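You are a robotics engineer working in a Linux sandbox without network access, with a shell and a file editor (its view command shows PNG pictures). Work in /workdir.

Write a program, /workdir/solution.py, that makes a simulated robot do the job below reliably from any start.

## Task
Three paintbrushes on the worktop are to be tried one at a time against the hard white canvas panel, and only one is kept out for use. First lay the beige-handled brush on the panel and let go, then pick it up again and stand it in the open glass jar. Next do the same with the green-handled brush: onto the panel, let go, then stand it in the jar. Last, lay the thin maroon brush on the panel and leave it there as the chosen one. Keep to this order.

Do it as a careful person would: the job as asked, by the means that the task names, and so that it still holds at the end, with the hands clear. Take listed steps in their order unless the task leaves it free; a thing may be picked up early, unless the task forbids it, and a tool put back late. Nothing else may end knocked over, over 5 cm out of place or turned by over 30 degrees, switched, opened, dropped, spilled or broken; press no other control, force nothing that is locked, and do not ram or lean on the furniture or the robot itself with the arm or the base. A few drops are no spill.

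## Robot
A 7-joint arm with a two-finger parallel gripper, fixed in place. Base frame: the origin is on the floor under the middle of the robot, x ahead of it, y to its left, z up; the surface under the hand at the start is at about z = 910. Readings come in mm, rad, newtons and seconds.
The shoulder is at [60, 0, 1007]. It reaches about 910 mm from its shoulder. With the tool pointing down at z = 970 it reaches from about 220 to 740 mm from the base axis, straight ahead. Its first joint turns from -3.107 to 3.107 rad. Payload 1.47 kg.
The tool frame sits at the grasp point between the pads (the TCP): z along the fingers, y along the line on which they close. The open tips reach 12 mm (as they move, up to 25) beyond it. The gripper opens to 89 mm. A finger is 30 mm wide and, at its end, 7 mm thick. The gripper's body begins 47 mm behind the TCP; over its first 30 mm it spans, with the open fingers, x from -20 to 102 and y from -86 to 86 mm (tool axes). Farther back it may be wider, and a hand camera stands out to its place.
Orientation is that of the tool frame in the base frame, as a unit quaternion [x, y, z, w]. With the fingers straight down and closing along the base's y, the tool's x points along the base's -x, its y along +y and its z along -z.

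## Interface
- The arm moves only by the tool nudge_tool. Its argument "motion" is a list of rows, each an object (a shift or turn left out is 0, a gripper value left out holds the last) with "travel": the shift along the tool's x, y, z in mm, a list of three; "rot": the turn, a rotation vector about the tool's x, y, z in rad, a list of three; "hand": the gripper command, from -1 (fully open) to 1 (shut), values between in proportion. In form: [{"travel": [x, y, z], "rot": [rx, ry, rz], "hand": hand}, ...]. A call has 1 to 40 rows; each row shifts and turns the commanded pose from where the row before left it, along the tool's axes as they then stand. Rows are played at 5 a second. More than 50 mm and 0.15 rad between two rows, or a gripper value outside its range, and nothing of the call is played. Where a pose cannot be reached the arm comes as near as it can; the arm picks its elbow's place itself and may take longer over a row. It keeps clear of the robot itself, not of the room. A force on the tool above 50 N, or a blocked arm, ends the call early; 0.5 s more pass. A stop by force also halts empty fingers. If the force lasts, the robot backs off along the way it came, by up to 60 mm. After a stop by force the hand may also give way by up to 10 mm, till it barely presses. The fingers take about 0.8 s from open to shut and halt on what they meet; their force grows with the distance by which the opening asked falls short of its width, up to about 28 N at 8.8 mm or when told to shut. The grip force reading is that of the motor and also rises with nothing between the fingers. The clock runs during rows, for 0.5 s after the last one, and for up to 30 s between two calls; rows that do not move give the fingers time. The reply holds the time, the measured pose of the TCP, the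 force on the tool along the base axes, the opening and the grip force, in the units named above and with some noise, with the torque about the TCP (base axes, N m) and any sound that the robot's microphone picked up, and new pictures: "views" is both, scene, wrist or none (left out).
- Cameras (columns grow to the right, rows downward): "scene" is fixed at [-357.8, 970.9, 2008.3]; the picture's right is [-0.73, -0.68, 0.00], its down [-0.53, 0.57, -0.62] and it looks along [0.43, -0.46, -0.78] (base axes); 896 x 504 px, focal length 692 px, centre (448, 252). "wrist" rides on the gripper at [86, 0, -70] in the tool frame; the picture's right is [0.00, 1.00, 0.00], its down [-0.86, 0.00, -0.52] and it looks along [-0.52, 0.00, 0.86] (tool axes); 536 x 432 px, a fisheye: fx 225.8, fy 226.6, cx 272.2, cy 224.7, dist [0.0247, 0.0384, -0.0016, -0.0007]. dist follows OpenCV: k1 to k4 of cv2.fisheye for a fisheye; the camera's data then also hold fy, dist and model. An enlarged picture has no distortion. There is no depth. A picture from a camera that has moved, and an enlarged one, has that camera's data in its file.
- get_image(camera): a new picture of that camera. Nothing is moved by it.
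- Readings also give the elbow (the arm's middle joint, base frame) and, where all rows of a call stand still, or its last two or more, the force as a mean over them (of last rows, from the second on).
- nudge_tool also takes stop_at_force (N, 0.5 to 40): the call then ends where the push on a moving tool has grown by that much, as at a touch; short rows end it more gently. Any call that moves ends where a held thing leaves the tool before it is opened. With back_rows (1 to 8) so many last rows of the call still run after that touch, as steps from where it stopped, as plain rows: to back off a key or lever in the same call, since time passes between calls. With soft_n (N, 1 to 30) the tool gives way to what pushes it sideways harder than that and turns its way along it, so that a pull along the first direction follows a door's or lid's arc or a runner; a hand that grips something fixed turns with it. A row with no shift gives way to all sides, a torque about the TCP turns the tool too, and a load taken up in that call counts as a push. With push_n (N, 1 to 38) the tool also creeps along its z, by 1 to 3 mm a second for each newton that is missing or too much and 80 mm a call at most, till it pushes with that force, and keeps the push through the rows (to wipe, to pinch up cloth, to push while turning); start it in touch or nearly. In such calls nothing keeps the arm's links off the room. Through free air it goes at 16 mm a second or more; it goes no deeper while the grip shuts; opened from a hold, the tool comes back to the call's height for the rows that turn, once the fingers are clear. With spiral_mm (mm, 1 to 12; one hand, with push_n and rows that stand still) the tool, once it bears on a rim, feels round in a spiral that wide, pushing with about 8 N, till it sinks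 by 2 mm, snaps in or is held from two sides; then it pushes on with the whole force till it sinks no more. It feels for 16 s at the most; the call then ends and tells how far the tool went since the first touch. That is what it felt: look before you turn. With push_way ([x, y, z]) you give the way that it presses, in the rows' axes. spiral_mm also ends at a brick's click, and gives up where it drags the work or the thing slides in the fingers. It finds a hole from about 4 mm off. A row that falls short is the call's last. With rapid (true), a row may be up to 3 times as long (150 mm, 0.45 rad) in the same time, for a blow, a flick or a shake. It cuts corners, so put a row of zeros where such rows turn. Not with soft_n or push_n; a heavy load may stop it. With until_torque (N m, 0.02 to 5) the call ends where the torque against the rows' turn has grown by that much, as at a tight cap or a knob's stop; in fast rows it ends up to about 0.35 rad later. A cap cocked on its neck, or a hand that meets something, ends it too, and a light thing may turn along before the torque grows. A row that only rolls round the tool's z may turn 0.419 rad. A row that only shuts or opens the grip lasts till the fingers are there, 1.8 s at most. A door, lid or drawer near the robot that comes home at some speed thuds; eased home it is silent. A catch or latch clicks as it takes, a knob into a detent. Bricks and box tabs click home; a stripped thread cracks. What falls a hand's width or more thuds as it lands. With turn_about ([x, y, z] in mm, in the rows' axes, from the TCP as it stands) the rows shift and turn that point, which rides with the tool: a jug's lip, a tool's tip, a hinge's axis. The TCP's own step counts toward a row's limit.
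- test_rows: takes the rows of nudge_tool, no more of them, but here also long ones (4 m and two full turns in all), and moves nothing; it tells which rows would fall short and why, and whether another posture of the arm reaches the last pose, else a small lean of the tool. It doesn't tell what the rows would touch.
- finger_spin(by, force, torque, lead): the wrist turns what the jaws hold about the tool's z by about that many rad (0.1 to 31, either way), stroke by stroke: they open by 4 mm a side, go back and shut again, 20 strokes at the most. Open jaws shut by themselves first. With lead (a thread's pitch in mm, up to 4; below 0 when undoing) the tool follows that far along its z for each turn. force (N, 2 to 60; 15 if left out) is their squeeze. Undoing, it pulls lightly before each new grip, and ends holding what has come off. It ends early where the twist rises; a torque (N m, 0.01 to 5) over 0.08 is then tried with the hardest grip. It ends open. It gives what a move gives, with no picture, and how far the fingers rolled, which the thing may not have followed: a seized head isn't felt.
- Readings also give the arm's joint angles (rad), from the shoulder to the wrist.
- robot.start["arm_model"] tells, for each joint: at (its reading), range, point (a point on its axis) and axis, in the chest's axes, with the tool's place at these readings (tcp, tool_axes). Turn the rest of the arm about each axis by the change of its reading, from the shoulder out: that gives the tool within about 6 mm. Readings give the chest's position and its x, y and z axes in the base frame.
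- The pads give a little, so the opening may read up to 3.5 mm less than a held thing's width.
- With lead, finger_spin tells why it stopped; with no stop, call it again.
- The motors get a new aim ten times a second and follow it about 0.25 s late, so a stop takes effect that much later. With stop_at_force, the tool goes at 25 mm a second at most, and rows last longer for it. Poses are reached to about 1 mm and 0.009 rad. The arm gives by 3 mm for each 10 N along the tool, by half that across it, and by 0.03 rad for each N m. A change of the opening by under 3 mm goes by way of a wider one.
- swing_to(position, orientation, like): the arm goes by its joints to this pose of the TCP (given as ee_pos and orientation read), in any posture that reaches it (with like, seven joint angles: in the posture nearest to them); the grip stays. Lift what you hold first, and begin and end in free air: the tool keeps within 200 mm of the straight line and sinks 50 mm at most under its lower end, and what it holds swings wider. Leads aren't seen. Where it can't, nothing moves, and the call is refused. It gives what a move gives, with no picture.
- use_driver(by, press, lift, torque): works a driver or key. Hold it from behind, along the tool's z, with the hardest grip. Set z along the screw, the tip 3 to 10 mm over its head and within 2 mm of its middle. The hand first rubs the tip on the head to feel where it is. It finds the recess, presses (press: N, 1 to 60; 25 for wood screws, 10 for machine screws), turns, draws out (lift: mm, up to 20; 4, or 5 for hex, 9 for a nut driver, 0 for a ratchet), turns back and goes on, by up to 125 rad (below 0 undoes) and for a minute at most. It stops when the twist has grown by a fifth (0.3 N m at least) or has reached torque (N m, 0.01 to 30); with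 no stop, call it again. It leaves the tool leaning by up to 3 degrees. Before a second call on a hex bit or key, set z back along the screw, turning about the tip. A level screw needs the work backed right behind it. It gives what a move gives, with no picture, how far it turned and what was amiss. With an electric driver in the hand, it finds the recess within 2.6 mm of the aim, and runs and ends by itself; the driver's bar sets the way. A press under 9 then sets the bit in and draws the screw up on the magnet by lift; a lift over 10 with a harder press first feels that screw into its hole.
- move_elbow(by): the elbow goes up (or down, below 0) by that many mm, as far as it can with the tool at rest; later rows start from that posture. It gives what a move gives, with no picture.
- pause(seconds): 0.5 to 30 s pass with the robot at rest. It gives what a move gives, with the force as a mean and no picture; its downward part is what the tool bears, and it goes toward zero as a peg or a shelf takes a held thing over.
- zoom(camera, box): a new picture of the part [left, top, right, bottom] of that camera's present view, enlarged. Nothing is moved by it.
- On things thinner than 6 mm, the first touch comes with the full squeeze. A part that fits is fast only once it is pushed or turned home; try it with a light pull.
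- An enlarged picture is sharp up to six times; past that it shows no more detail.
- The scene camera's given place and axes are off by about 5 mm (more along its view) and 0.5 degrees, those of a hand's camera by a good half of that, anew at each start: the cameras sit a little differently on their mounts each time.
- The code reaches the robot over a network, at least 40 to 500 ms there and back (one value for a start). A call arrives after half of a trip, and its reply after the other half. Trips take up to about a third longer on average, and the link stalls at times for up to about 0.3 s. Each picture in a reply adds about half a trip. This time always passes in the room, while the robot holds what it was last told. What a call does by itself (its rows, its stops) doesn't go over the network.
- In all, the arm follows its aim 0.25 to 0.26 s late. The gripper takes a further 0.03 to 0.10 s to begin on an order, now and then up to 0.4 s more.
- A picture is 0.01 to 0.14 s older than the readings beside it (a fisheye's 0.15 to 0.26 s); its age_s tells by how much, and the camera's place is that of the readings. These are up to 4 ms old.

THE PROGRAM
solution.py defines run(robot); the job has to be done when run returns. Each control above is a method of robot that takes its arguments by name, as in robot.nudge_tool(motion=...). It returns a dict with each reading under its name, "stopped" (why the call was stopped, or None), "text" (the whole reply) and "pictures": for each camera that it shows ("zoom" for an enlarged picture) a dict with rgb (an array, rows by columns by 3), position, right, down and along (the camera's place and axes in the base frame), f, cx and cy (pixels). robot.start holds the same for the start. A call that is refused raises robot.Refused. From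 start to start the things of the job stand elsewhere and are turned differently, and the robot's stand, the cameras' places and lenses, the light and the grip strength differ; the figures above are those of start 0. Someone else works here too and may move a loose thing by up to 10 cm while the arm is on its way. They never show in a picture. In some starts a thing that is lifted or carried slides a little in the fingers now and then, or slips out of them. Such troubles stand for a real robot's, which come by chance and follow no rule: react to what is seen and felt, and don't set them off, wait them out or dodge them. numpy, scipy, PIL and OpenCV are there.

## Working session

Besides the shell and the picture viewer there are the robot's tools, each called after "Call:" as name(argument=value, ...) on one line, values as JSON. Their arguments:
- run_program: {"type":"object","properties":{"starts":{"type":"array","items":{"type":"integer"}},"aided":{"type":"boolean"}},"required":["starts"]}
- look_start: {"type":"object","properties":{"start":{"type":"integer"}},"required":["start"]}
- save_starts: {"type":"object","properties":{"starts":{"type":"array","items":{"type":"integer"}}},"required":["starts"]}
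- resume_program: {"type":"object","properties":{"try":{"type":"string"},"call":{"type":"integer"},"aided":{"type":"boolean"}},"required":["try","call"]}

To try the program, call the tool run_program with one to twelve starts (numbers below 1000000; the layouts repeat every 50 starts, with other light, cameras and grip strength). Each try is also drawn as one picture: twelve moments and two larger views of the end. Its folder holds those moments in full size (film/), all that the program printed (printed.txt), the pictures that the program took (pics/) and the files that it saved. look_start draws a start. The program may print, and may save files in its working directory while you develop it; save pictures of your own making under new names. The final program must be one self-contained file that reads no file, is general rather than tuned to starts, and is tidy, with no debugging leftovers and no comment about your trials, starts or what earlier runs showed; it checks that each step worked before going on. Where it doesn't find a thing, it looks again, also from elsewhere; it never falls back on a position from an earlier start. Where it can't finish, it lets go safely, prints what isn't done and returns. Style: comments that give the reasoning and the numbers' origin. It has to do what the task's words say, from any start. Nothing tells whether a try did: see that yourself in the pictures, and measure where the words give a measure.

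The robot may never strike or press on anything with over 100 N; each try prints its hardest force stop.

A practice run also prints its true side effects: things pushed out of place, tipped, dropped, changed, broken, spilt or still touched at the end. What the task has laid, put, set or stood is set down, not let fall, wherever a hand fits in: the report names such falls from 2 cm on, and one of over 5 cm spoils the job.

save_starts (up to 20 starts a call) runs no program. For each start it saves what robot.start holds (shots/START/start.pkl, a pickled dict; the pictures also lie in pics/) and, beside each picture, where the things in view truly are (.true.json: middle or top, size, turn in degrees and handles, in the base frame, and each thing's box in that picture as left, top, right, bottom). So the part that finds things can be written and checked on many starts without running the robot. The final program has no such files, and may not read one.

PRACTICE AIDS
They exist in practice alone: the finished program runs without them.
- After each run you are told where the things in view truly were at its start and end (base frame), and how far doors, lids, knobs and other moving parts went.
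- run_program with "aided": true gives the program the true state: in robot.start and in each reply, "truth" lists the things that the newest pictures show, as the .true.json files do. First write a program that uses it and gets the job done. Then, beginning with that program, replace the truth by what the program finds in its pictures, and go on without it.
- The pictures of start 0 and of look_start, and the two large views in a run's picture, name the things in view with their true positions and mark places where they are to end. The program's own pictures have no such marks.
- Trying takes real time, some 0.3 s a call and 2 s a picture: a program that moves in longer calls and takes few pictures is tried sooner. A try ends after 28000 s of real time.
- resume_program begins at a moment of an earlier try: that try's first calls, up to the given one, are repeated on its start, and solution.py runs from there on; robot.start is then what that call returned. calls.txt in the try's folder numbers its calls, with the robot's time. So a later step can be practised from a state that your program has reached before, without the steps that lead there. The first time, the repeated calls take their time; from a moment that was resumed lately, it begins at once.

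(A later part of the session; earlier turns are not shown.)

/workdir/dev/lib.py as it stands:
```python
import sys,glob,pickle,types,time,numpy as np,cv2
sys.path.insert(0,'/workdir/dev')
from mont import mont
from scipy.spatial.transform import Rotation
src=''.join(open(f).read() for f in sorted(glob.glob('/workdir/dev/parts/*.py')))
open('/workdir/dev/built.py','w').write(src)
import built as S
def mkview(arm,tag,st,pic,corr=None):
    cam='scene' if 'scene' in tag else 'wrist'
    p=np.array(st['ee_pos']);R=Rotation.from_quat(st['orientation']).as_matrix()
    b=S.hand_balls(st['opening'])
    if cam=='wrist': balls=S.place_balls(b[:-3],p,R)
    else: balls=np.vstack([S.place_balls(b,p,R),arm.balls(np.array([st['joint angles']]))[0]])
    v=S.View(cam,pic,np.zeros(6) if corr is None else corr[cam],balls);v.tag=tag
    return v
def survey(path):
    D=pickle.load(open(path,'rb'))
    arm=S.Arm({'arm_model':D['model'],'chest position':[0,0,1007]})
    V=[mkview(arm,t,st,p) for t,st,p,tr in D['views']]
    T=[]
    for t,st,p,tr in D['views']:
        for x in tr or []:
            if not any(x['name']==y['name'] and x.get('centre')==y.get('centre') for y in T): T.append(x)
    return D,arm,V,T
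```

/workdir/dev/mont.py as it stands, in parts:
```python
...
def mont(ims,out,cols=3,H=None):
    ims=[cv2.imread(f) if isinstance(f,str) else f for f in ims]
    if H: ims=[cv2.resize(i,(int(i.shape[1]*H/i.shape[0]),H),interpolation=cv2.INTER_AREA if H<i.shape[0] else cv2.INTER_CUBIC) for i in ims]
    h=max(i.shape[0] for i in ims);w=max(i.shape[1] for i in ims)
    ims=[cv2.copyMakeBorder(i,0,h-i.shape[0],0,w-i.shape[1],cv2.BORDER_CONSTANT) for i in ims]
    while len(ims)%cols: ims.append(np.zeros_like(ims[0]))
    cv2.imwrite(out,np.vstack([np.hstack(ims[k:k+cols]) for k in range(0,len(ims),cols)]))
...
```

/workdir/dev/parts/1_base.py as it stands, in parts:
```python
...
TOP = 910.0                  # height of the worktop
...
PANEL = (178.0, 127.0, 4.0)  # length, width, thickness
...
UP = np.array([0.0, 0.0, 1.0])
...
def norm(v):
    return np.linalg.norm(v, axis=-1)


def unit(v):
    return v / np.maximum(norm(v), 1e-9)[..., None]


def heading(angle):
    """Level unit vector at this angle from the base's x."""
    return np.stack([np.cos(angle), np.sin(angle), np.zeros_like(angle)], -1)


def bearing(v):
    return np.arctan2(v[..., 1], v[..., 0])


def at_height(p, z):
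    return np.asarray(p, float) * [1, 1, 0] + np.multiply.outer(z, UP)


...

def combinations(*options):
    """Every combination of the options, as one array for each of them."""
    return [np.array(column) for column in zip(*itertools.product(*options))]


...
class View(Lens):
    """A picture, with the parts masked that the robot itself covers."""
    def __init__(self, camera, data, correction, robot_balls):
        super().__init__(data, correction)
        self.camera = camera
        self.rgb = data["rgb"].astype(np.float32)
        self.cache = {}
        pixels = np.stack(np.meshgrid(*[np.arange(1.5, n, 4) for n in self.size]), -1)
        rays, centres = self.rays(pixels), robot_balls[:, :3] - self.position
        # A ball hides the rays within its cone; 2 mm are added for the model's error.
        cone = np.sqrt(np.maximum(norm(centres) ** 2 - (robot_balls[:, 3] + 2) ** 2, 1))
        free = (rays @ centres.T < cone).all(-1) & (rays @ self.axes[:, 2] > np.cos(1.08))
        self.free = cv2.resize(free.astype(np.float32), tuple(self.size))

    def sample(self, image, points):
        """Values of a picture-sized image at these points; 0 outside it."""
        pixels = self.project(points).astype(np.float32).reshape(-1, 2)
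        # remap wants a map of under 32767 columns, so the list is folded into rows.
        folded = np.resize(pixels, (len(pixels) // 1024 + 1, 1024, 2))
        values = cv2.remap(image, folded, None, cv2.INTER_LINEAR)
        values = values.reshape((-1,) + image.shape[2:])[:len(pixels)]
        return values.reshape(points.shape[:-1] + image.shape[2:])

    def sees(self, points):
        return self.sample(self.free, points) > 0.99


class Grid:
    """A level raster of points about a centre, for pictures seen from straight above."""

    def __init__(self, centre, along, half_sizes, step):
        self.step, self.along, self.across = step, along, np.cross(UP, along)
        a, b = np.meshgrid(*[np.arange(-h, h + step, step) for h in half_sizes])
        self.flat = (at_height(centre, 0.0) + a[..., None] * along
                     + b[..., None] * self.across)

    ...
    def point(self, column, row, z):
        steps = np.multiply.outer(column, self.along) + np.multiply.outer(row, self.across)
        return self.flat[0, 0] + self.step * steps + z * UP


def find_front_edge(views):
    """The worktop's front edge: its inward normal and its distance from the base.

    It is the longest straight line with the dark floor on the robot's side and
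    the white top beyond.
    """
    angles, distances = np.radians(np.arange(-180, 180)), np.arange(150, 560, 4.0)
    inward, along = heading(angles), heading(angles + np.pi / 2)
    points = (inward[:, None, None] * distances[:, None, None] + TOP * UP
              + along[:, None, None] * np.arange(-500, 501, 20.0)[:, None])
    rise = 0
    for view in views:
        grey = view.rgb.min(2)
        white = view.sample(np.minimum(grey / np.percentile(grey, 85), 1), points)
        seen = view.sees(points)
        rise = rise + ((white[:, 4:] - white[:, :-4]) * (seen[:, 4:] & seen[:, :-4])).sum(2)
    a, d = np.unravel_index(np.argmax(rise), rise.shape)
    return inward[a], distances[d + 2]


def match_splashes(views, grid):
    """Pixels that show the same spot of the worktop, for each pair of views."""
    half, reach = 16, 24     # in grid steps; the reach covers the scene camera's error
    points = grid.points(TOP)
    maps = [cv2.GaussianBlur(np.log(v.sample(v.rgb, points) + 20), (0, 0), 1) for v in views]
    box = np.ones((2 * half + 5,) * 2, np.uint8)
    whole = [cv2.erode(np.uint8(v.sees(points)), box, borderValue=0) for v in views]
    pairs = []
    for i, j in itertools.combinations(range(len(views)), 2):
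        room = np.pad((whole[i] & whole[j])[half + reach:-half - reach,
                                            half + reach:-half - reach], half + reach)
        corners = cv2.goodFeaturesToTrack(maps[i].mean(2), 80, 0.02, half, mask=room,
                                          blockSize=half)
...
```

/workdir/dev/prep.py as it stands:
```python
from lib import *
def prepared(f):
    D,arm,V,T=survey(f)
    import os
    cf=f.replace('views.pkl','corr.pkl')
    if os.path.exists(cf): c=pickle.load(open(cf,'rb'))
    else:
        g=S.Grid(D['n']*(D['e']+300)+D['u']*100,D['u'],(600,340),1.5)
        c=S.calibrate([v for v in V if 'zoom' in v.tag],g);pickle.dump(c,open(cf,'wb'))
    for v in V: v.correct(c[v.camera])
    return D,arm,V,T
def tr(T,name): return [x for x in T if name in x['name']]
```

View /workdir/dev/m.png

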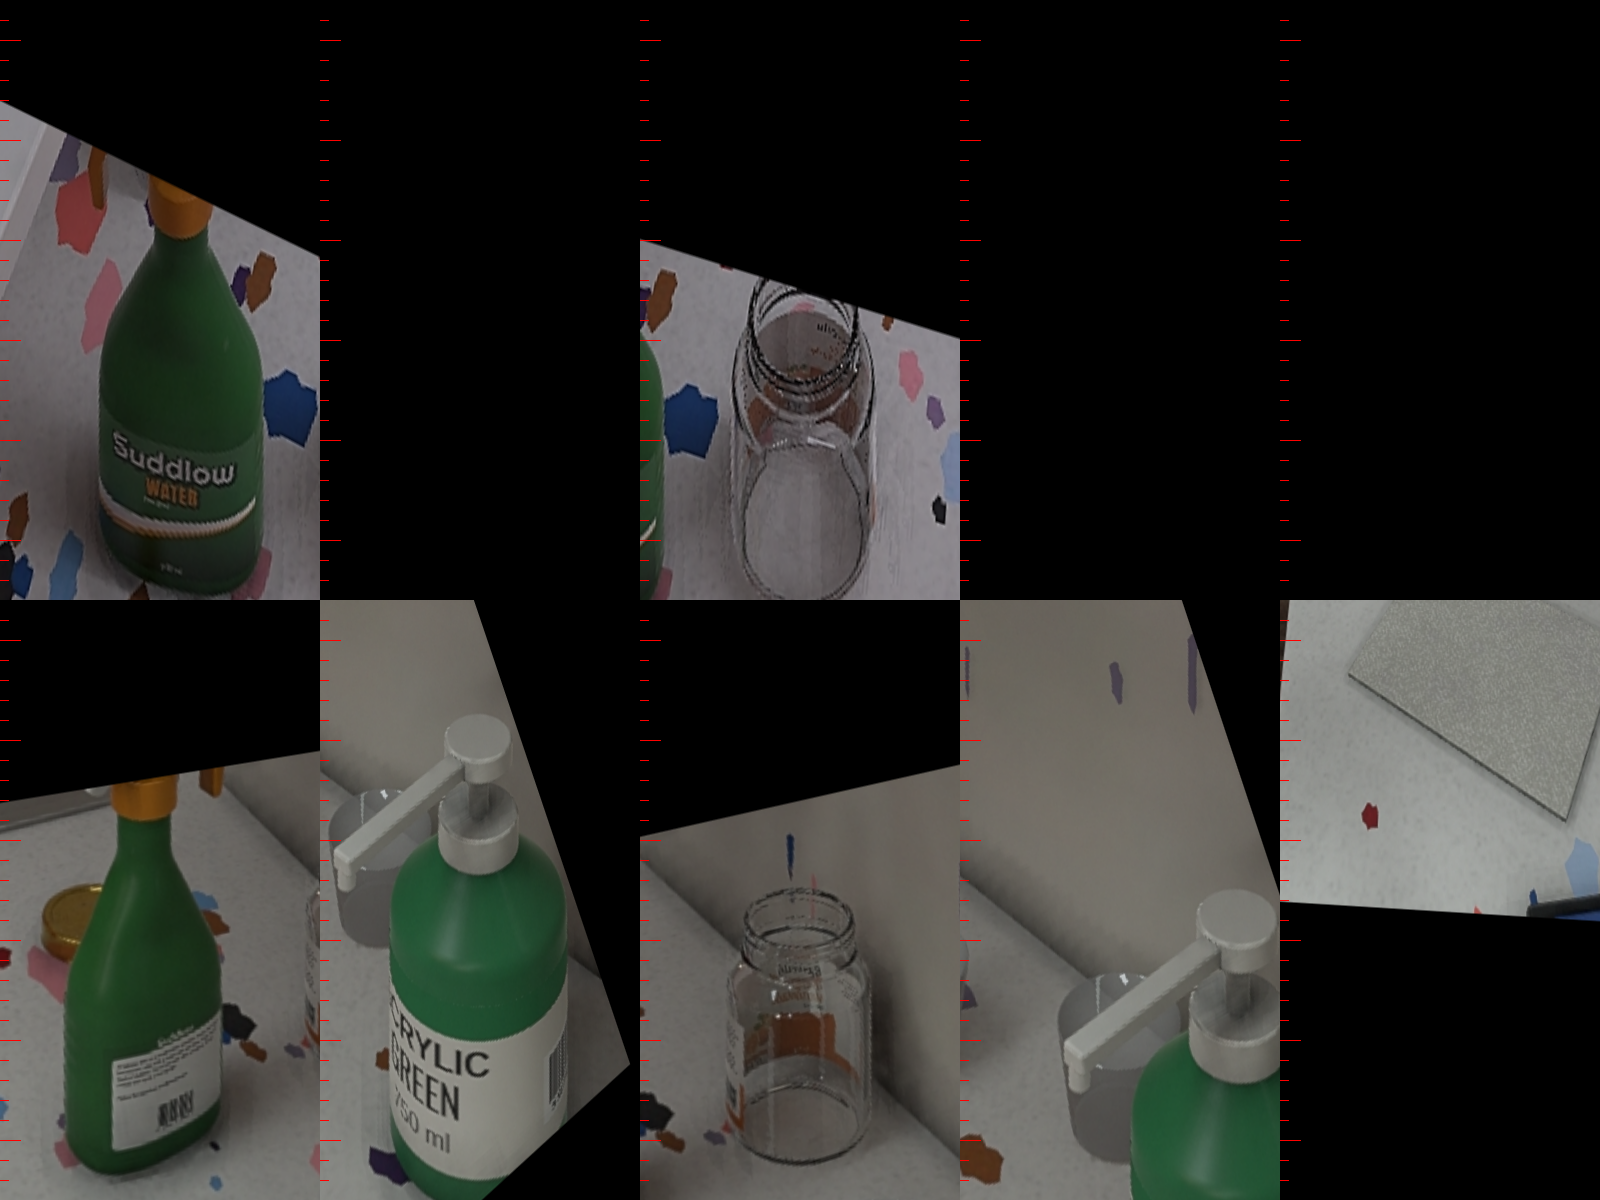

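```bash
cd /workdir/dev; python - <<'E'
s=open('parts/1_base.py').read()
s=s.replace('''        self.camera = camera
        self.rgb = data["rgb"].astype(np.float32)
        self.cache = {}
''','''        self.camera = camera
        self.matches = {}
''')
s=s.replace('''        self.free = cv2.resize(free.astype(np.float32), tuple(self.size))

''','''        self.free = cv2.resize(free.astype(np.float32), tuple(self.size))
        # Colours are kept as log ratios to the worktop's white, the commonest bright
        # colour. That takes out each camera's exposure and cast.
        rgb = data["rgb"].astype(np.float32) + 8
        room = rgb[::4, ::4][free] if free.any() else rgb[0]
        grey = room.min(1)
        low, high = np.percentile(grey, (65, 92))
        self.shade = np.log(rgb / np.median(room[(grey >= low) & (grey <= high)], 0))

    def match(self, colour):
        """How well each pixel fits the colour, from 0 to 1."""
        if colour not in self.matches:
            red, green, blue = np.moveaxis(self.shade, 2, 0)
            chroma = (red - (green + blue) / 2) + 0.866j * (green - blue)
            chroma = chroma * np.exp(-1j * np.radians(colour.hue))
            light = self.shade.mean(2)
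            fit = (ramp(chroma.real, 0.3 * colour.strength, colour.strength)
                   * ramp(colour.spread * chroma.real + 0.08 - np.abs(chroma.imag), 0, 0.08)
                   * ramp(light - colour.darkest, 0, 0.2) * ramp(colour.lightest - light, 0, 0.3))
            self.matches[colour] = fit.astype(np.float32)
        return self.matches[colour]

''')
s=s.replace('''def combinations(*options):''','''def ramp(x, low, high):
    return np.clip((x - low) / (high - low), 0, 1)


def combinations(*options):''')
s=s.replace('''        grey = view.rgb.min(2)
        white = view.sample(np.minimum(grey / np.percentile(grey, 85), 1), points)
''','''        white = view.sample(np.minimum(np.exp(view.shade.min(2)), 1), points)
''')
s=s.replace("cv2.GaussianBlur(np.log(v.sample(v.rgb, points) + 20), (0, 0), 1)","cv2.GaussianBlur(v.sample(v.shade, points), (0, 0), 1)")
open('parts/1_base.py','w').write(s)
E
cat > parts/2_find.py <<'E'


# ----------------------------------------------------------------------------
# Finding things. Each finder scores a shape against all given views at once, so
# glare or a hidden part in one view does no harm.
# ----------------------------------------------------------------------------

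# Hue in degrees, its tolerance as a slope, the chroma that counts in full, and
# the limits of lightness; all in the log ratios of View.shade.
Colour = namedtuple("Colour", "hue spread strength darkest lightest")
BEIGE = Colour(42, 0.12, 0.42, -1.1, 0.3)
GREEN = Colour(143, 0.35, 0.30, -2.6, 0.0)
MAROON = Colour(0, 0.35, 0.10, -2.6, -0.25)
ORANGE = Colour(35, 0.15, 0.90, -1.9, 0.1)

# Outline: the radius at distances from the brush's middle, from tail to bristles.
# The coloured handle ends at the ferrule.
Brush = namedtuple("Brush", "name colour stations radii ferrule")
FLAT = (-120, -50, 0, 20, 53, 65, 93, 120), (3.0, 5.2, 6.5, 6.8, 5.2, 5.2, 9.5, 11.0), 53
THIN = (-100, -50, 0, 20, 54, 86, 100), (2.0, 3.1, 4.1, 4.3, 3.4, 2.6, 2.6), 54
BEIGE_BRUSH = Brush("beige brush", BEIGE, *FLAT)
GREEN_BRUSH = Brush("green brush", GREEN, *FLAT)
MAROON_BRUSH = Brush("maroon brush", MAROON, *THIN)

# A brush's middle and its axis toward the bristles, or the panel's middle and
# its long side.
Pose = namedtuple("Pose", "centre axis")

RANDOM = np.random.default_rng(0)


def radius_at(brush, s):
    return np.interp(s, brush.stations, brush.radii)


def along(pose, s):
    """Points at these distances along the axis."""
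    return pose.centre[..., None, :] + np.asarray(s)[:, None] * pose.axis[..., None, :]


def climb(score, guesses, steps):
    """The best parameters near the guesses, by a random search that narrows."""
    for scale in (1.0, 1.0, 0.6, 0.35, 0.2, 0.1):
        best = guesses[np.argsort(-score(guesses))[:6]]
        noise = RANDOM.normal(size=(30,) + best.shape) * np.multiply(steps, scale)
        guesses = np.vstack([best, *(best + noise)])
    return guesses[np.argmax(score(guesses))]


def peaks(score, count, radius):
    """The highest (column, row, value) of a map, at least radius cells apart."""
    score, found = score.astype(np.float32), []
    for _ in range(count):
        _, value, _, place = cv2.minMaxLoc(score)
        found.append((*place, value))
        cv2.circle(score, place, int(radius), -1.0, -1)
    return found


def blend(views, points, read):
    """Mean of read(view) over the views that see each point."""
    total, count = 0, 0
    for view in views:
        seen = view.sees(points)
        total, count = total + seen * read(view), count + seen
    # The added half view keeps what only one view shows from counting in full.
    return total / (count + 0.5)


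def brush_evidence(brush, views, pose):
    """How much of a brush the views show at the poses, and how much they could show.

    The handle has to have its colour with none of it on either side or past its
    ends. The head has to stand out from its sides, which tells it from the tail.
    """
    tail, tip = brush.stations[0], brush.stations[-1]
    handle = np.linspace(tail + 2, brush.ferrule - 2, 30)
    ends = np.array([tail - 5, tail - 2, brush.ferrule + 2, brush.ferrule + 5])
    head = np.linspace(brush.ferrule + 12, tip - 4, 8)
    s = np.concatenate([handle, ends, head])
    radius, axis = radius_at(brush, s)[:, None], along(pose, s)
    offsets = np.hstack([radius * [-0.6, 0, 0.6], (radius + 2.5) * [-1, 1]])
    shown, visible = 0, 0
    for view in views:
        side = unit(np.cross(pose.axis[..., None, :], axis - view.position))
        points, seen = axis[..., None, :] + offsets[..., None] * side[..., None, :], view.sees(axis)
        fit = view.sample(view.match(brush.colour), points[..., :34, :, :])
        inside = fit[..., :3].mean(-1)
        shade = view.sample(view.shade, points[..., 34:, :, :])
        contrast = norm(shade[..., :3, None, :] - shade[..., None, 3:, :]).min(-1).mean(-1)
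        evidence = np.concatenate([inside[..., :30] - fit[..., :30, 3:].max(-1),
                                   -inside[..., 30:], 0.6 * ramp(contrast, 0.15, 0.6)], -1)
        shown, visible = shown + (evidence * seen).sum(-1), visible + seen.sum(-1)
    return shown / len(s), visible / len(s)


def fit_brush(brush, views, pose_of, guesses, steps):
    """The best of a family of poses, and how well it fits (about 0.6 for a clear view)."""
    best = climb(lambda x: brush_evidence(brush, views, pose_of(x))[0], guesses, steps)
    shown, visible = brush_evidence(brush, views, pose_of(best))
    return pose_of(best), shown / (visible + 0.2)


def on_panel(panel, point, margin):
    offset = point - panel.centre
    return ((np.abs(offset @ panel.axis) < PANEL[0] / 2 - margin)
            & (np.abs(offset @ np.cross(UP, panel.axis)) < PANEL[1] / 2 - margin))


def find_lying_brush(brush, views, grid, panel):
    """A brush that lies on the worktop or on the panel."""
    rest = TOP + radius_at(brush, 20)
    points = grid.points(rest + PANEL[2] / 2)
    colour = blend(views, points, lambda v: v.sample(v.match(brush.colour), points))
    # A bar as long as the handle, less its flanks, is tried in every direction.
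    angles, bar = np.radians(np.arange(0, 180, 4)), Grid(0 * UP, grid.along, (80, 80), grid.step)
    scores = []
    for angle in angles:
        length, width = np.abs(bar.flat @ heading(angle)), np.abs(bar.flat @ heading(angle + np.pi / 2))
        core, flank = (length < 75) & (width < 4), (length < 75) & (width > 9) & (width < 15)
        scores.append(cv2.filter2D(colour, -1, core / core.sum() - flank / flank.sum()))
    scores, guesses = np.array(scores), []
    for column, row, _ in peaks(scores.max(0), 4, 40 / grid.step):
        for angle in angles[scores[:, row, column].argmax()] + np.array([0, np.pi]):
            for shift in range(0, 61, 6):    # the handle's middle is behind the brush's
                centre = grid.point(column, row, 0.0) + shift * heading(angle)
                guesses.append((*centre[:2], angle))

    def pose_of(x):
        raised = PANEL[2] * on_panel(panel, at_height(x, TOP), 0) if panel else 0
        return Pose(at_height(x, rest + raised + 0 * x[..., 2]), heading(x[..., 2]))

    return fit_brush(brush, views, pose_of, np.array(guesses), (2, 2, 0.025))


def edge_directions(views, grid, z, full):
    """Edges in the level z as complex numbers of twice their normal's angle.

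    Doubling makes both sides of a thin line add up. A contrast of `full` for
    each grid step counts in full, so that bold splashes don't outweigh faint edges.
    """
    points = grid.points(z)

    def read(view):
        light = cv2.GaussianBlur(view.sample(view.shade.mean(2), points), (0, 0), 0.7)
        slope = (cv2.Sobel(light, -1, 1, 0) + 1j * cv2.Sobel(light, -1, 0, 1)) / 8
        return slope ** 2 / (np.abs(slope) ** 2 + full ** 2)

    return blend(views, points, read)


def outline_score(edges, template):
    """Mean agreement of the edges with a template of the same kind, at each place."""
    template = template / np.abs(template).sum()
    return sum(cv2.filter2D(np.float32(part(edges)), -1, np.float32(part(template)),
                            borderType=cv2.BORDER_CONSTANT) for part in (np.real, np.imag))


def plane(half, step):
    """Places about a template's middle, as complex numbers."""
    ticks = np.arange(-(half // step), half // step + 1) * step
    return ticks + 1j * ticks[:, None]


def ring_score(views, grid, z, radius, width, full):
    place = plane(radius + 3 * width, grid.step)
    band = np.exp(-0.5 * ((np.abs(place) - radius) / width) ** 2)
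    return outline_score(edge_directions(views, grid, z, full), band * np.exp(2j * np.angle(place)))


def find_panel(views, grid):
    """The panel is as white as the worktop, so it is found by its outline."""
    edges = edge_directions(views, grid, TOP + PANEL[2] / 2, 0.02)
    place, best = plane(115, grid.step), (None, 0.0)
    for angle in np.radians(np.arange(0, 180, 2)):
        turned = place * np.exp(-1j * angle)
        a, b = np.abs(turned.real) - PANEL[0] / 2, np.abs(turned.imag) - PANEL[1] / 2
        band = np.exp(-0.5 * (np.maximum(a, b) / 1.2) ** 2) * np.sign(a - b)
        (column, row, score), = peaks(outline_score(edges, band * np.exp(2j * angle)), 1, 0)
        if score > best[1]:
            axis = heading(bearing(grid.along) + angle)
            best = Pose(grid.point(column, row, TOP + PANEL[2]), axis), score
    return best
E
cat > t15.py <<'E'
from prep import *
def ang(a,b,m=360): return (np.degrees(S.bearing(a))-b+m/2)%m-m/2
for f in sorted(glob.glob('/workdir/runs/00[56]*/views.pkl'))[::-1]:
    D,arm,V,T=prepared(f)
    V=[v for v in V if 'zoom' in v.tag]
    g=S.Grid(D['n']*(D['e']+290)+D['u']*100,D['u'],(500,330),1.5)
    t=time.time();P,sc=S.find_panel(V,g);x=tr(T,'canvas')[0]
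    out='%s panel %.2f d%.1f a%.1f t%.1f'%(f.split('/')[-2],sc,S.norm((P.centre-x['centre'])[:2]),ang(P.axis,x['yaw']+90,180),time.time()-t)
    t=time.time()
    for b in (S.BEIGE_BRUSH,S.GREEN_BRUSH,S.MAROON_BRUSH):
        p,q=S.find_lying_brush(b,V,g,P);x=min(tr(T,'paintbrush'),key=lambda x:S.norm(p.centre-x['centre']))
        e=p.centre-x['centre']
        out+=' | %.2f s%5.1f l%5.1f a%5.1f'%(q,e@p.axis,e@np.cross(S.UP,p.axis),ang(p.axis,x['yaw']))
    print(out,'t%.1f'%(time.time()-t),flush=True)
E
python t15.py
```

```text
006_start9 panel 0.57 d0.6 a0.0 t1.6 | 0.75 s  2.7 l -1.1 a -0.4 | 0.72 s  3.0 l -1.2 a -0.1 | 0.46 s  5.4 l  1.2 a  0.4 t2.9
006_start7 panel 0.53 d3.6 a-0.0 t1.6 | 0.74 s  0.8 l  1.9 a -0.2 | 0.74 s  0.0 l  0.8 a  0.2 | 0.68 s  1.5 l  0.4 a -0.1 t2.7
006_start65 panel 0.50 d5.3 a0.0 t1.7 | 0.73 s  2.3 l  0.9 a  0.1 | 0.72 s  0.9 l  1.0 a -0.0 | 0.60 s  1.6 l  2.3 a  0.3 t2.7
006_start63 panel 0.48 d3.0 a-1.0 t1.7 | 0.69 s  1.3 l  1.1 a  0.9 | 0.72 s  1.0 l  1.4 a  0.1 | 0.59 s -1.0 l  1.1 a -0.6 t2.7
006_start62 panel 0.52 d4.8 a0.0 t1.7 | 0.73 s -1.8 l  1.3 a  0.8 | 0.71 s -0.7 l  0.7 a  0.4 | 0.63 s  1.6 l  1.0 a -0.6 t2.7
006_start61 panel 0.52 d2.3 a0.0 t1.7 | 0.74 s  1.4 l -1.4 a -0.5 | 0.70 s -0.1 l -1.0 a -0.5 | 0.55 s -0.7 l -0.9 a-179.8 t2.8
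006_start55 panel 0.51 d3.2 a-1.0 t1.8 | 0.73 s -2.5 l  1.1 a  0.4 | 0.63 s  2.6 l -1.2 a -0.5 | 0.61 s -0.5 l -0.6 a -1.0 t2.7
006_start53 panel 0.51 d4.5 a0.0 t1.7 | 0.71 s -2.5 l  1.6 a  0.6 | 0.71 s -0.9 l  0.7 a  0.0 | 0.68 s  0.5 l  0.6 a -0.4 t2.8
006_start51 panel 0.49 d2.7 a-1.0 t1.9 | 0.72 s  0.6 l  0.5 a  0.5 | 0.71 s  0.1 l  0.3 a  0.3 | 0.65 s  1.1 l  0.4 a -0.3 t2.9
006_start0 panel 0.52 d4.0 a0.0 t1.7 | 0.71 s -2.3 l  0.8 a  0.1 | 0.71 s -1.0 l  2.0 a  0.6 | 0.65 s  2.4 l  1.4 a -0.0 t2.7
005_start8 panel 0.54 d0.8 a0.0 t1.6 | 0.72 s  2.1 l  0.6 a  0.3 | 0.73 s  1.3 l  0.0 a  0.2 | 0.66 s -0.6 l  0.1 a  0.3 t2.4
005_start7 panel 0.48 d3.6 a-0.0 t1.7 | 0.70 s  0.6 l  2.0 a -0.0 | 0.71 s -0.2 l  1.0 a  0.3 | 0.65 s  0.8 l -0.0 a -0.4 t2.5
005_start6 panel 0.47 d2.3 a1.0 t1.6 | 0.64 s -3.4 l -1.6 a -0.7 | 0.67 s  0.8 l -0.8 a  0.3 | 0.51 s  1.5 l -0.3 a  0.2 t2.3
005_start4 panel 0.47 d3.2 a-0.0 t1.5 | 0.67 s  1.8 l  1.2 a -0.7 | 0.66 s  2.6 l  0.9 a  0.1 | 0.59 s  2.4 l -0.3 a  0.3 t2.5
005_start2 panel 0.47 d3.3 a0.0 t1.8 | 0.70 s -4.2 l -0.6 a -0.4 | 0.71 s  1.1 l  0.6 a  0.5 | 0.57 s  1.0 l  0.4 a -0.2 t2.4
005_start19 panel 0.47 d224.5 a7.0 t1.5 | 0.62 s  0.2 l -0.7 a -0.3 | 0.57 s  1.3 l -0.5 a  0.4 | 0.51 s  1.6 l -0.3 a-180.0 t2.3
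005_start18 panel 0.44 d4.0 a0.0 t1.5 | 0.71 s -1.0 l -0.9 a -0.9 | 0.70 s  0.7 l  0.1 a  0.3 | 0.52 s  1.6 l -0.1 a  0.8 t2.4
005_start17 panel 0.46 d4.3 a0.0 t1.6 | 0.68 s  0.4 l  2.3 a  0.2 | 0.71 s  1.2 l  1.4 a -0.3 | 0.64 s  2.1 l  2.0 a -0.5 t2.3
005_start16 panel 0.48 d3.9 a0.0 t1.6 | 0.67 s  1.5 l  1.3 a -0.9 | 0.61 s  1.4 l  1.5 a -0.6 | 0.56 s  2.2 l -0.2 a  0.0 t2.4
005_start14 panel 0.45 d203.8 a-86.0 t1.6 | 0.75 s  2.7 l -0.8 a  0.1 | 0.64 s  1.8 l -1.3 a  0.0 | 0.62 s  1.7 l  0.5 a -0.3 t2.4
005_start10 panel 0.45 d290.5 a69.0 t1.8 | 0.48 s -3.7 l  0.1 a -0.8 | 0.63 s -2.0 l -1.0 a -0.4 | 0.62 s  1.4 l  1.1 a  0.4 t2.6
005_start0 panel 0.49 d4.0 a0.0 t1.9 | 0.68 s -0.9 l  0.6 a -0.2 | 0.73 s -0.4 l  1.7 a  0.4 | 0.65 s  2.7 l  2.0 a  0.2 t2.5
```

```bash
cd /workdir/dev; cat > t16.py <<'E'
from prep import *
ims=[]
for f in ['005_start19','005_start10','006_start65']:
    D,arm,V,T=prepared(f'/workdir/runs/{f}/views.pkl')
    V=[v for v in V if 'zoom' in v.tag]
    g=S.Grid(D['n']*(D['e']+290)+D['u']*100,D['u'],(500,330),1.5)
    pts=g.points(912.)
    E=S.edge_directions(V,g,912.,0.02)
    sh=np.dstack([S.blend(V,pts,lambda v:v.sample(v.shade[...,k].copy(),pts)) for k in range(3)])
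    a=np.clip(np.exp(sh)*200,0,255).astype(np.uint8)[...,::-1].copy();b=cv2.cvtColor(np.clip(np.abs(E)*300,0,255).astype(np.uint8),cv2.COLOR_GRAY2BGR)
    x=tr(T,'canvas')[0];d=S.heading(np.radians(x['yaw']+90));e=np.cross(S.UP,d)
    for i in (1,-1):
        for j in (1,-1):
            p=np.array(x['centre'])+i*89*d+j*63.5*e-g.flat[0,0]
            cv2.circle(b,(int(round(p@g.along/1.5)),int(round(p@g.across/1.5))),1,(0,0,255),-1)
    ims+=[a,b]
mont(ims,'m.png',2,520)
E
python t16.py
```

```text
(no output)
```

View /workdir/dev/m.png

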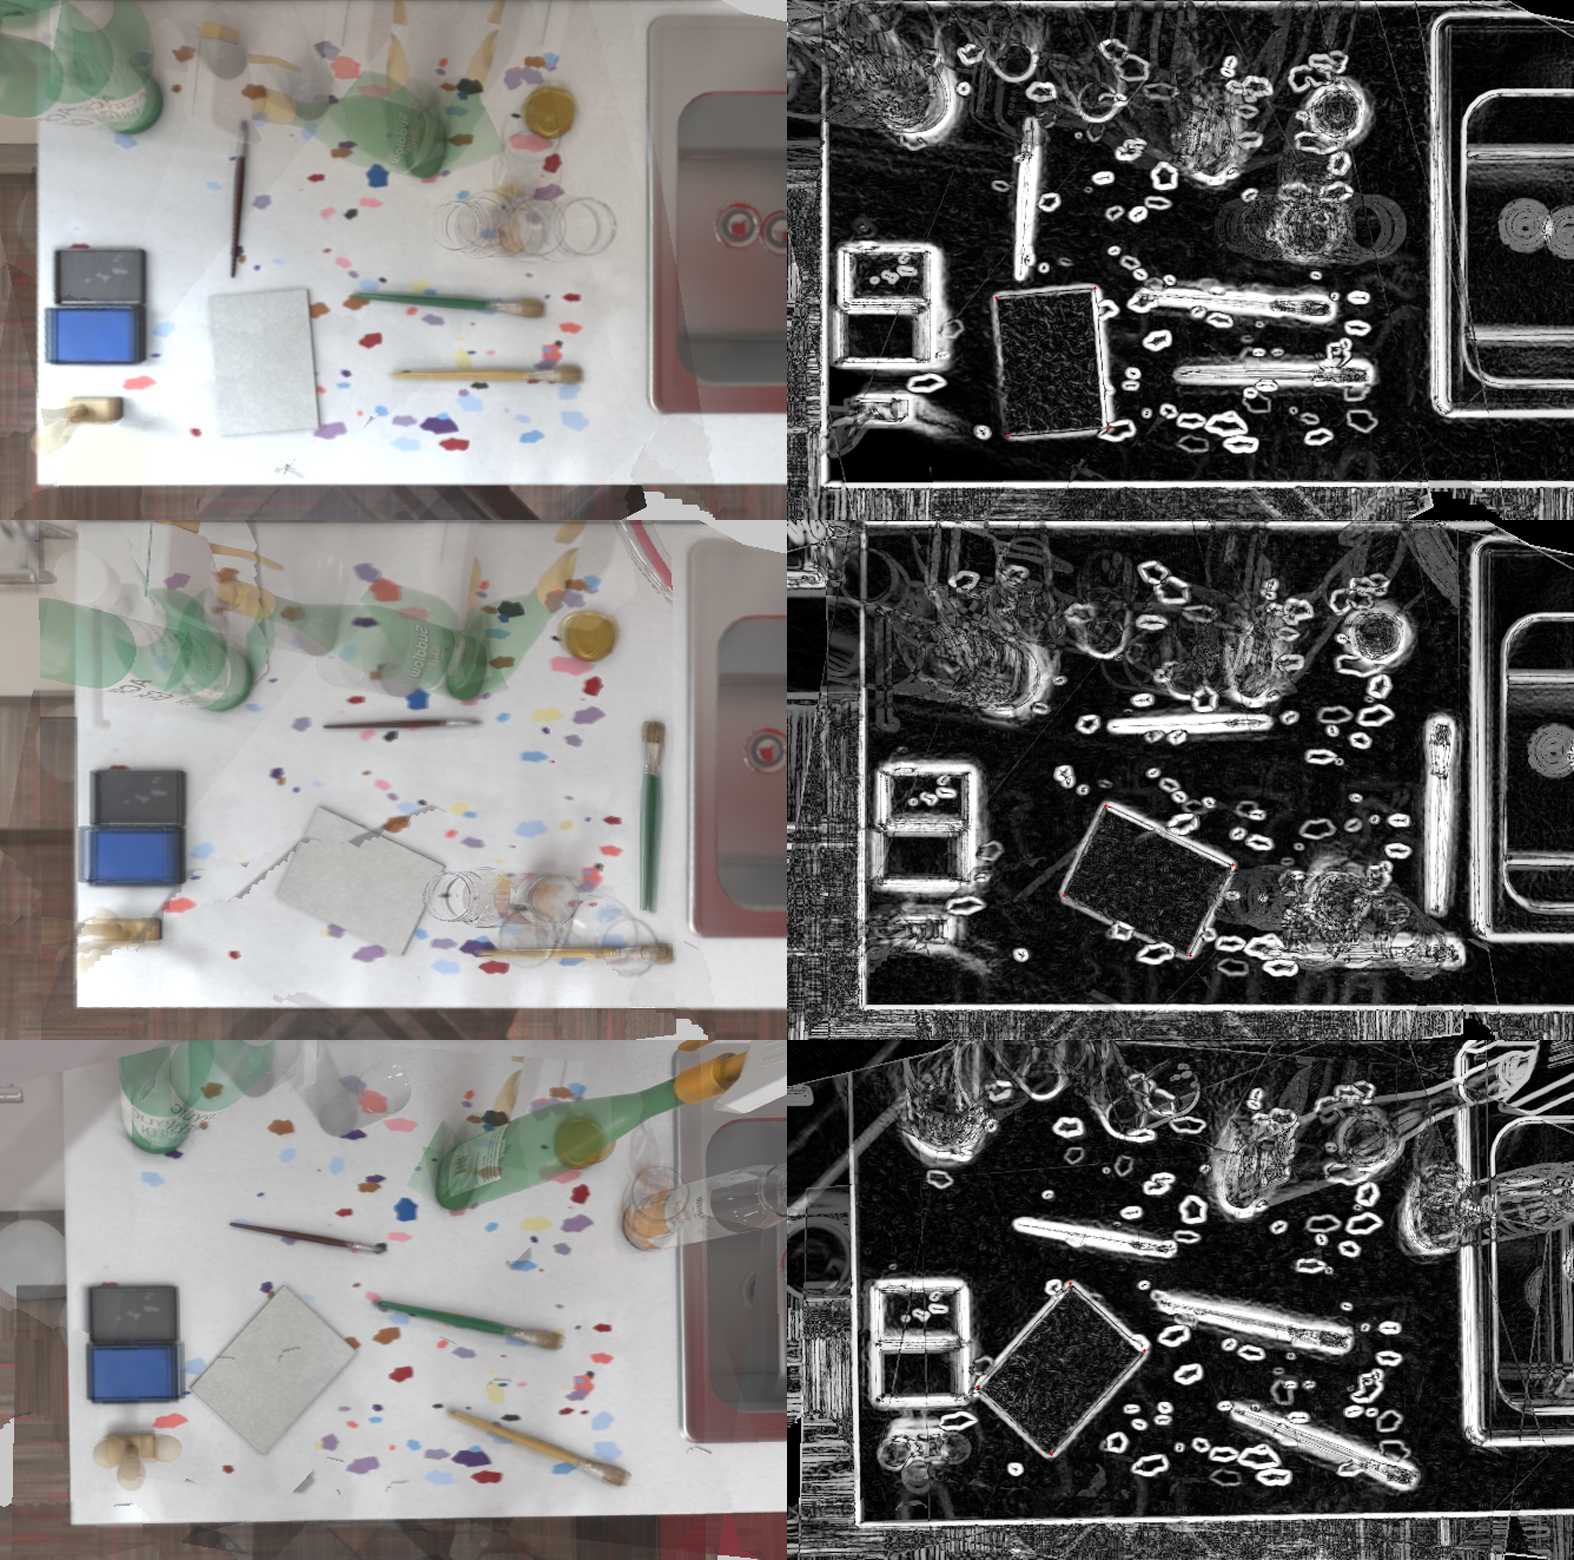

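```bash
cd /workdir/dev; python - <<'E'
s=open('parts/2_find.py').read()
i=s.index('def outline_score')
s=s[:i]+'''def correlate(image, template):
    """Agreement of a real or complex map with a template, at each place."""
    return sum(cv2.filter2D(np.float32(part(image)), -1, np.float32(part(template)),
                            borderType=cv2.BORDER_CONSTANT)
               for part in (np.real, np.imag) if part(template).any())


def plane(half, step):
    """Places about a template's middle, as complex numbers."""
    ticks = np.arange(-(half // step), half // step + 1) * step
    return ticks + 1j * ticks[:, None]


def bell(distance, width):
    """A band along an outline, with a sum of 1."""
    band = np.exp(-0.5 * (distance / width) ** 2)
    return band / band.sum()


def ring_score(views, grid, z, radius, width, full):
    """How well each place fits as the middle of a level ring."""
    place = plane(radius + 3 * width, grid.step)
    ring = bell(np.abs(place) - radius, width) * np.exp(2j * np.angle(place))
    return correlate(edge_directions(views, grid, z, full), ring)


def find_panel(views, grid):
    """The panel is as white as the worktop: it is an outline with a blank inside."""
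    edges = edge_directions(views, grid, TOP + PANEL[2] / 2, 0.02)
    place, best = plane(115, grid.step), (None, 0.0)
    for angle in np.radians(np.arange(0, 180, 2)):
        turned = place * np.exp(-1j * angle)
        a, b = np.abs(turned.real) - PANEL[0] / 2, np.abs(turned.imag) - PANEL[1] / 2
        outside = np.maximum(a, b)
        # The negative band just inside keeps the fit off the panel's shadow.
        outline = (bell(outside, 1.2) - bell(outside + 5.5, 1.2)) * np.sign(a - b)
        score = (correlate(edges, outline * np.exp(2j * angle))
                 - correlate(np.abs(edges), 0.6 * (outside < -5) / np.sum(outside < -5)))
        (column, row, value), = peaks(score, 1, 0)
        if value > best[1]:
            axis = heading(bearing(grid.along) + angle)
            best = Pose(grid.point(column, row, TOP + PANEL[2]), axis), value
    return best
'''
open('parts/2_find.py','w').write(s)
E
cat > t15.py <<'E'
from prep import *
def ang(a,b,m=360): return (np.degrees(S.bearing(a))-b+m/2)%m-m/2
for f in sorted(glob.glob('/workdir/runs/00[56]*/views.pkl'))[::-1]:
    D,arm,V,T=prepared(f)
    V=[v for v in V if 'zoom' in v.tag]
    g=S.Grid(D['n']*(D['e']+290)+D['u']*100,D['u'],(520,330),1.5)
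    t=time.time();P,sc=S.find_panel(V,g);x=tr(T,'canvas')[0]
    out='%s panel %.2f d%.1f a%.1f'%(f.split('/')[-2],sc,S.norm((P.centre-x['centre'])[:2]),ang(P.axis,x['yaw']+90,180))
    for name,rings in (('glass jar',[(1012,26,1.5,.06)]),('glass jar',[(1012,26,1.5,.06),(912,34,1.5,.06)]),('mixing cup',[(962,30,1.2,.02)]),('mixing cup',[(962,30,1.2,.02),(911,22,1.2,.02)])):
        sc=np.mean([S.ring_score(V,g,*r) for r in rings],0)
        out+=' |'
        for c,r,v in S.peaks(sc,2 if 'jar' in name else 4,30):
            d=min([S.norm((g.point(c,r,0.)-x['centre'])[:2]) for x in tr(T,name)])
            out+=' %.2f%s'%(v,'(%.0f)'%d if d<15 else '')
    print(out,flush=True)
E
python t15.py
```

```text
006_start9 panel 0.44 d1.1 a0.0 | 0.47(2) 0.21 | 0.32(2) 0.23 | 0.43(1) 0.43(1) 0.30 0.29 | 0.45(1) 0.41(1) 0.25 0.21
006_start7 panel 0.38 d3.6 a-0.0 | 0.29(0) 0.26 | 0.25(0) 0.19 | 0.42(4) 0.28(3) 0.27 0.26 | 0.33(3) 0.33(4) 0.24 0.22
006_start65 panel 0.32 d3.8 a0.0 | 0.34(2) 0.22 | 0.30(1) 0.17 | 0.44(2) 0.31 0.29(5) 0.25 | 0.40(2) 0.32(3) 0.22 0.22
006_start63 panel 0.32 d2.0 a-1.0 | 0.47(2) 0.25 | 0.36(2) 0.22 | 0.38(2) 0.37(2) 0.29 0.27 | 0.33(2) 0.31(2) 0.21 0.21
006_start62 panel 0.39 d3.9 a0.0 | 0.45(1) 0.20 | 0.34(2) 0.24 | 0.38(3) 0.38(2) 0.29 0.29 | 0.42(3) 0.42(3) 0.26 0.23
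006_start61 panel 0.42 d1.7 a0.0 | 0.48(1) 0.26 | 0.34(1) 0.27 | 0.36 0.26(1) 0.25 0.25 | 0.27(1) 0.26(2) 0.25 0.22
006_start55 panel 0.37 d3.7 a-1.0 | 0.49(1) 0.22 | 0.37(1) 0.22 | 0.54(1) 0.44 0.41(2) 0.36 | 0.51(1) 0.43(2) 0.29 0.24
006_start53 panel 0.38 d3.9 a0.0 | 0.46(1) 0.27 | 0.38(1) 0.26 | 0.41(2) 0.34(0) 0.27 0.26 | 0.38(2) 0.36(2) 0.29 0.25
006_start51 panel 0.35 d2.8 a1.0 | 0.39(2) 0.23 | 0.32(1) 0.20 | 0.38(2) 0.30 0.25 0.25 | 0.39(2) 0.27(1) 0.24 0.21
006_start0 panel 0.37 d3.3 a0.0 | 0.53(2) 0.23 | 0.40(3) 0.27 | 0.37(2) 0.34 0.32 0.31 | 0.37(4) 0.29(4) 0.23 0.22
005_start8 panel 0.39 d1.1 a0.0 | 0.51(3) 0.25 | 0.39(2) 0.26 | 0.46(2) 0.42(2) 0.31 0.23 | 0.44(2) 0.42(2) 0.27 0.24
005_start7 panel 0.32 d3.6 a-0.0 | 0.30(1) 0.23 | 0.22(2) 0.20 | 0.46(4) 0.35(3) 0.24 0.24 | 0.37(4) 0.36(3) 0.19 0.19
005_start6 panel 0.34 d2.5 a1.0 | 0.47(2) 0.20 | 0.31(0) 0.23 | 0.46(1) 0.38(0) 0.36 0.28 | 0.45(2) 0.36(0) 0.23 0.23
005_start4 panel 0.36 d2.7 a-0.0 | 0.46(1) 0.21 | 0.32(2) 0.23 | 0.38(2) 0.38(2) 0.31 0.26 | 0.43(2) 0.42(2) 0.23 0.20
005_start2 panel 0.35 d2.3 a2.0 | 0.53(1) 0.19 | 0.39(2) 0.27 | 0.47(1) 0.46(2) 0.40 0.25 | 0.47(2) 0.44(1) 0.26 0.23
005_start19 panel 0.34 d2.6 a1.0 | 0.45(1) 0.23 | 0.32(1) 0.23 | 0.40 0.38(1) 0.30(2) 0.28 | 0.37(1) 0.32(2) 0.20 0.20
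005_start18 panel 0.31 d3.2 a0.0 | 0.45(3) 0.29 | 0.33(2) 0.25 | 0.47(2) 0.45(3) 0.25 0.21 | 0.46(2) 0.41(2) 0.24 0.21
005_start17 panel 0.34 d4.2 a0.0 | 0.51(4) 0.21 | 0.37(3) 0.22 | 0.36(4) 0.31(5) 0.27 0.26 | 0.36(4) 0.34(5) 0.21 0.21
005_start16 panel 0.37 d3.4 a0.0 | 0.28(1) 0.25 | 0.26(2) 0.24 | 0.43 0.43(3) 0.36(3) 0.30 | 0.44(3) 0.38(3) 0.31 0.28
005_start14 panel 0.30 d1.5 a0.0 | 0.51(2) 0.20 | 0.37(0) 0.22 | 0.42(2) 0.39(2) 0.32 0.26 | 0.43(2) 0.41(2) 0.23 0.23
005_start10 panel 0.32 d2.7 a1.0 | 0.33(1) 0.20 | 0.25(2) 0.23 | 0.35(2) 0.27(2) 0.24 0.24 | 0.31(2) 0.29(3) 0.23 0.20
005_start0 panel 0.32 d3.3 a0.0 | 0.56(2) 0.21 | 0.42(3) 0.27 | 0.40(4) 0.40 0.36(4) 0.29 | 0.41(4) 0.35(4) 0.28 0.22
```

```bash
cd /workdir/dev; cat > t17.py <<'E'
from prep import *
def lines(views,grid,z,full,k):
    points=grid.points(z)
    def read(view):
        light=view.sample(view.shade.mean(2),points)
        dark=cv2.morphologyEx(light,cv2.MORPH_BLACKHAT,cv2.getStructuringElement(cv2.MORPH_ELLIPSE,(k,k)))
        dark=cv2.GaussianBlur(dark,(0,0),0.7)
        slope=(cv2.Sobel(dark,-1,1,0)+1j*cv2.Sobel(dark,-1,0,1))/8
        return slope**2/(np.abs(slope)**2+full**2)
    return S.blend(views,points,read)
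def ring(E,grid,r,w):
    place=S.plane(r+3*w,grid.step);return S.correlate(E,S.bell(np.abs(place)-r,w)*np.exp(2j*np.angle(place)))
for f in sorted(glob.glob('/workdir/runs/00[56]*/views.pkl'))[::-1]:
    D,arm,VV,T=prepared(f)
    V=[v for v in VV if 'zoom' in v.tag]
    g=S.Grid(D['n']*(D['e']+290)+D['u']*100,D['u'],(520,330),1.5)
    out=f.split('/')[-2]
    for vs,rings in ((V,[(1012,26,1.5,.04,5)]),(V,[(1012,26,1.5,.04,5),(998,28,1.5,.04,5)]),(V,[(1010,26.5,1.5,.08,7),(998,28,1.5,.08,7)]),(VV,[(1012,26,1.5,.04,5),(998,28,1.5,.04,5)])):
        sc=np.mean([ring(lines(vs,g,z,fu,k),g,r,w) for z,r,w,fu,k in rings],0)
        out+=' |'
        for c,r,v in S.peaks(sc,2,30):
            d=min([S.norm((g.point(c,r,0.)-x['centre'])[:2]) for x in tr(T,'glass jar')])
            out+=' %.2f%s'%(v,'(%.0f)'%d if d<15 else '')
    print(out,flush=True)
E
python t17.py
```

```text
006_start9 | 0.42(2) 0.15 | 0.37(2) 0.13 | 0.30(2) 0.12 | 0.31(2) 0.08
006_start7 | 0.32(2) 0.26 | 0.21(2) 0.20 | 0.15(4) 0.14 | 0.27(0) 0.10
006_start65 | 0.39(2) 0.17 | 0.35(1) 0.13 | 0.28(1) 0.10 | 0.24(1) 0.09
006_start63 | 0.43(1) 0.17 | 0.38(2) 0.14 | 0.31(3) 0.10 | 0.31(2) 0.08
006_start62 | 0.48(1) 0.16 | 0.39(1) 0.13 | 0.31(2) 0.09 | 0.35(1) 0.09
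006_start61 | 0.51(2) 0.26 | 0.46(2) 0.21 | 0.40(2) 0.15 | 0.42(2) 0.11
006_start55 | 0.52(2) 0.17 | 0.47(3) 0.14 | 0.41(4) 0.10 | 0.41(2) 0.09
006_start53 | 0.48(2) 0.20 | 0.43(2) 0.18 | 0.37(3) 0.13 | 0.38(2) 0.11
006_start51 | 0.37(2) 0.19 | 0.32(1) 0.15 | 0.28(2) 0.11 | 0.28(2) 0.10
006_start0 | 0.56(2) 0.17 | 0.49(2) 0.17 | 0.42(2) 0.13 | 0.43(2) 0.13
005_start8 | 0.51(2) 0.22 | 0.45(2) 0.19 | 0.37(4) 0.16 | 0.37(2) 0.14
005_start7 | 0.33(1) 0.20 | 0.23(1) 0.19 | 0.18(2) 0.17 | 0.26(1) 0.16
005_start6 | 0.48(2) 0.17 | 0.40(2) 0.14 | 0.31(2) 0.12 | 0.36(2) 0.11
005_start4 | 0.46(1) 0.16 | 0.39(1) 0.14 | 0.31(2) 0.11 | 0.37(1) 0.11
005_start2 | 0.58(2) 0.18 | 0.52(2) 0.16 | 0.45(2) 0.12 | 0.44(2) 0.12
005_start19 | 0.44(1) 0.21 | 0.39(1) 0.17 | 0.30(2) 0.14 | 0.35(1) 0.10
005_start18 | 0.45(3) 0.15 | 0.38(1) 0.15 | 0.31(1) 0.13 | 0.36(1) 0.11
005_start17 | 0.53(4) 0.23 | 0.44(1) 0.20 | 0.38(3) 0.14 | 0.40(1) 0.12
005_start16 | 0.28(3) 0.21 | 0.26(1) 0.17 | 0.19(2) 0.13 | 0.20(0) 0.13
005_start14 | 0.54(2) 0.16 | 0.44(2) 0.14 | 0.35(2) 0.11 | 0.39(2) 0.13
005_start10 | 0.36(2) 0.17 | 0.28(2) 0.16 | 0.21(4) 0.13 | 0.25(2) 0.11
005_start0 | 0.58(2) 0.22 | 0.50(2) 0.18 | 0.44(2) 0.14 | 0.43(0) 0.12
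```

```bash
cd /workdir/dev; cat > t18.py <<'E'
from prep import *
ims=[]
for s in (0,7,9,53,62):
  D,arm,V,T=prepared(f'/workdir/runs/006_start{s}/views.pkl')
  b=[x for x in T if x['name']=='water mister'][0];c=np.array(b['centre']);d=S.heading(np.radians(b['yaw']))
  print(s,b['yaw'],[( ((np.array(x['centre'])-c)@d).round(),x['centre'][2]) for x in T if 'trigger' in x['name']])
  a,z=np.meshgrid(np.arange(-80,80,.5),np.arange(1170,890,-.5))
  P=S.at_height(c,0.)+a[...,None]*d+z[...,None]*S.UP
  vs=sorted([v for v in V if v.sees(c+90*S.UP)],key=lambda v:-abs(S.unit(c+90*S.UP-v.position)@np.cross(S.UP,d)))
  for v in vs[:2]:
    im=v.sample(v.data['rgb'],P)[...,::-1].astype(np.uint8).copy()
    for k in range(900,1170,10): cv2.line(im,(0,(1170-k)*2),(20 if k%50==0 else 8,(1170-k)*2),(0,0,255),1)
    for k in range(-70,80,10): cv2.line(im,((k+80)*2,0),((k+80)*2,20 if k%50==0 else 8),(0,0,255),1)
    ims.append(im)
mont(ims,'m.png',5)
E
python t18.py
```

```text
0 -125.0 [(np.float64(-30.0), 1090.0)]
7 -125.0 [(np.float64(-30.0), 1090.0)]
9 -125.0 [(np.float64(-30.0), 1090.0)]
53 -125.0 [(np.float64(-31.0), 1090.0)]
62 -125.0 [(np.float64(-31.0), 1090.0)]
```

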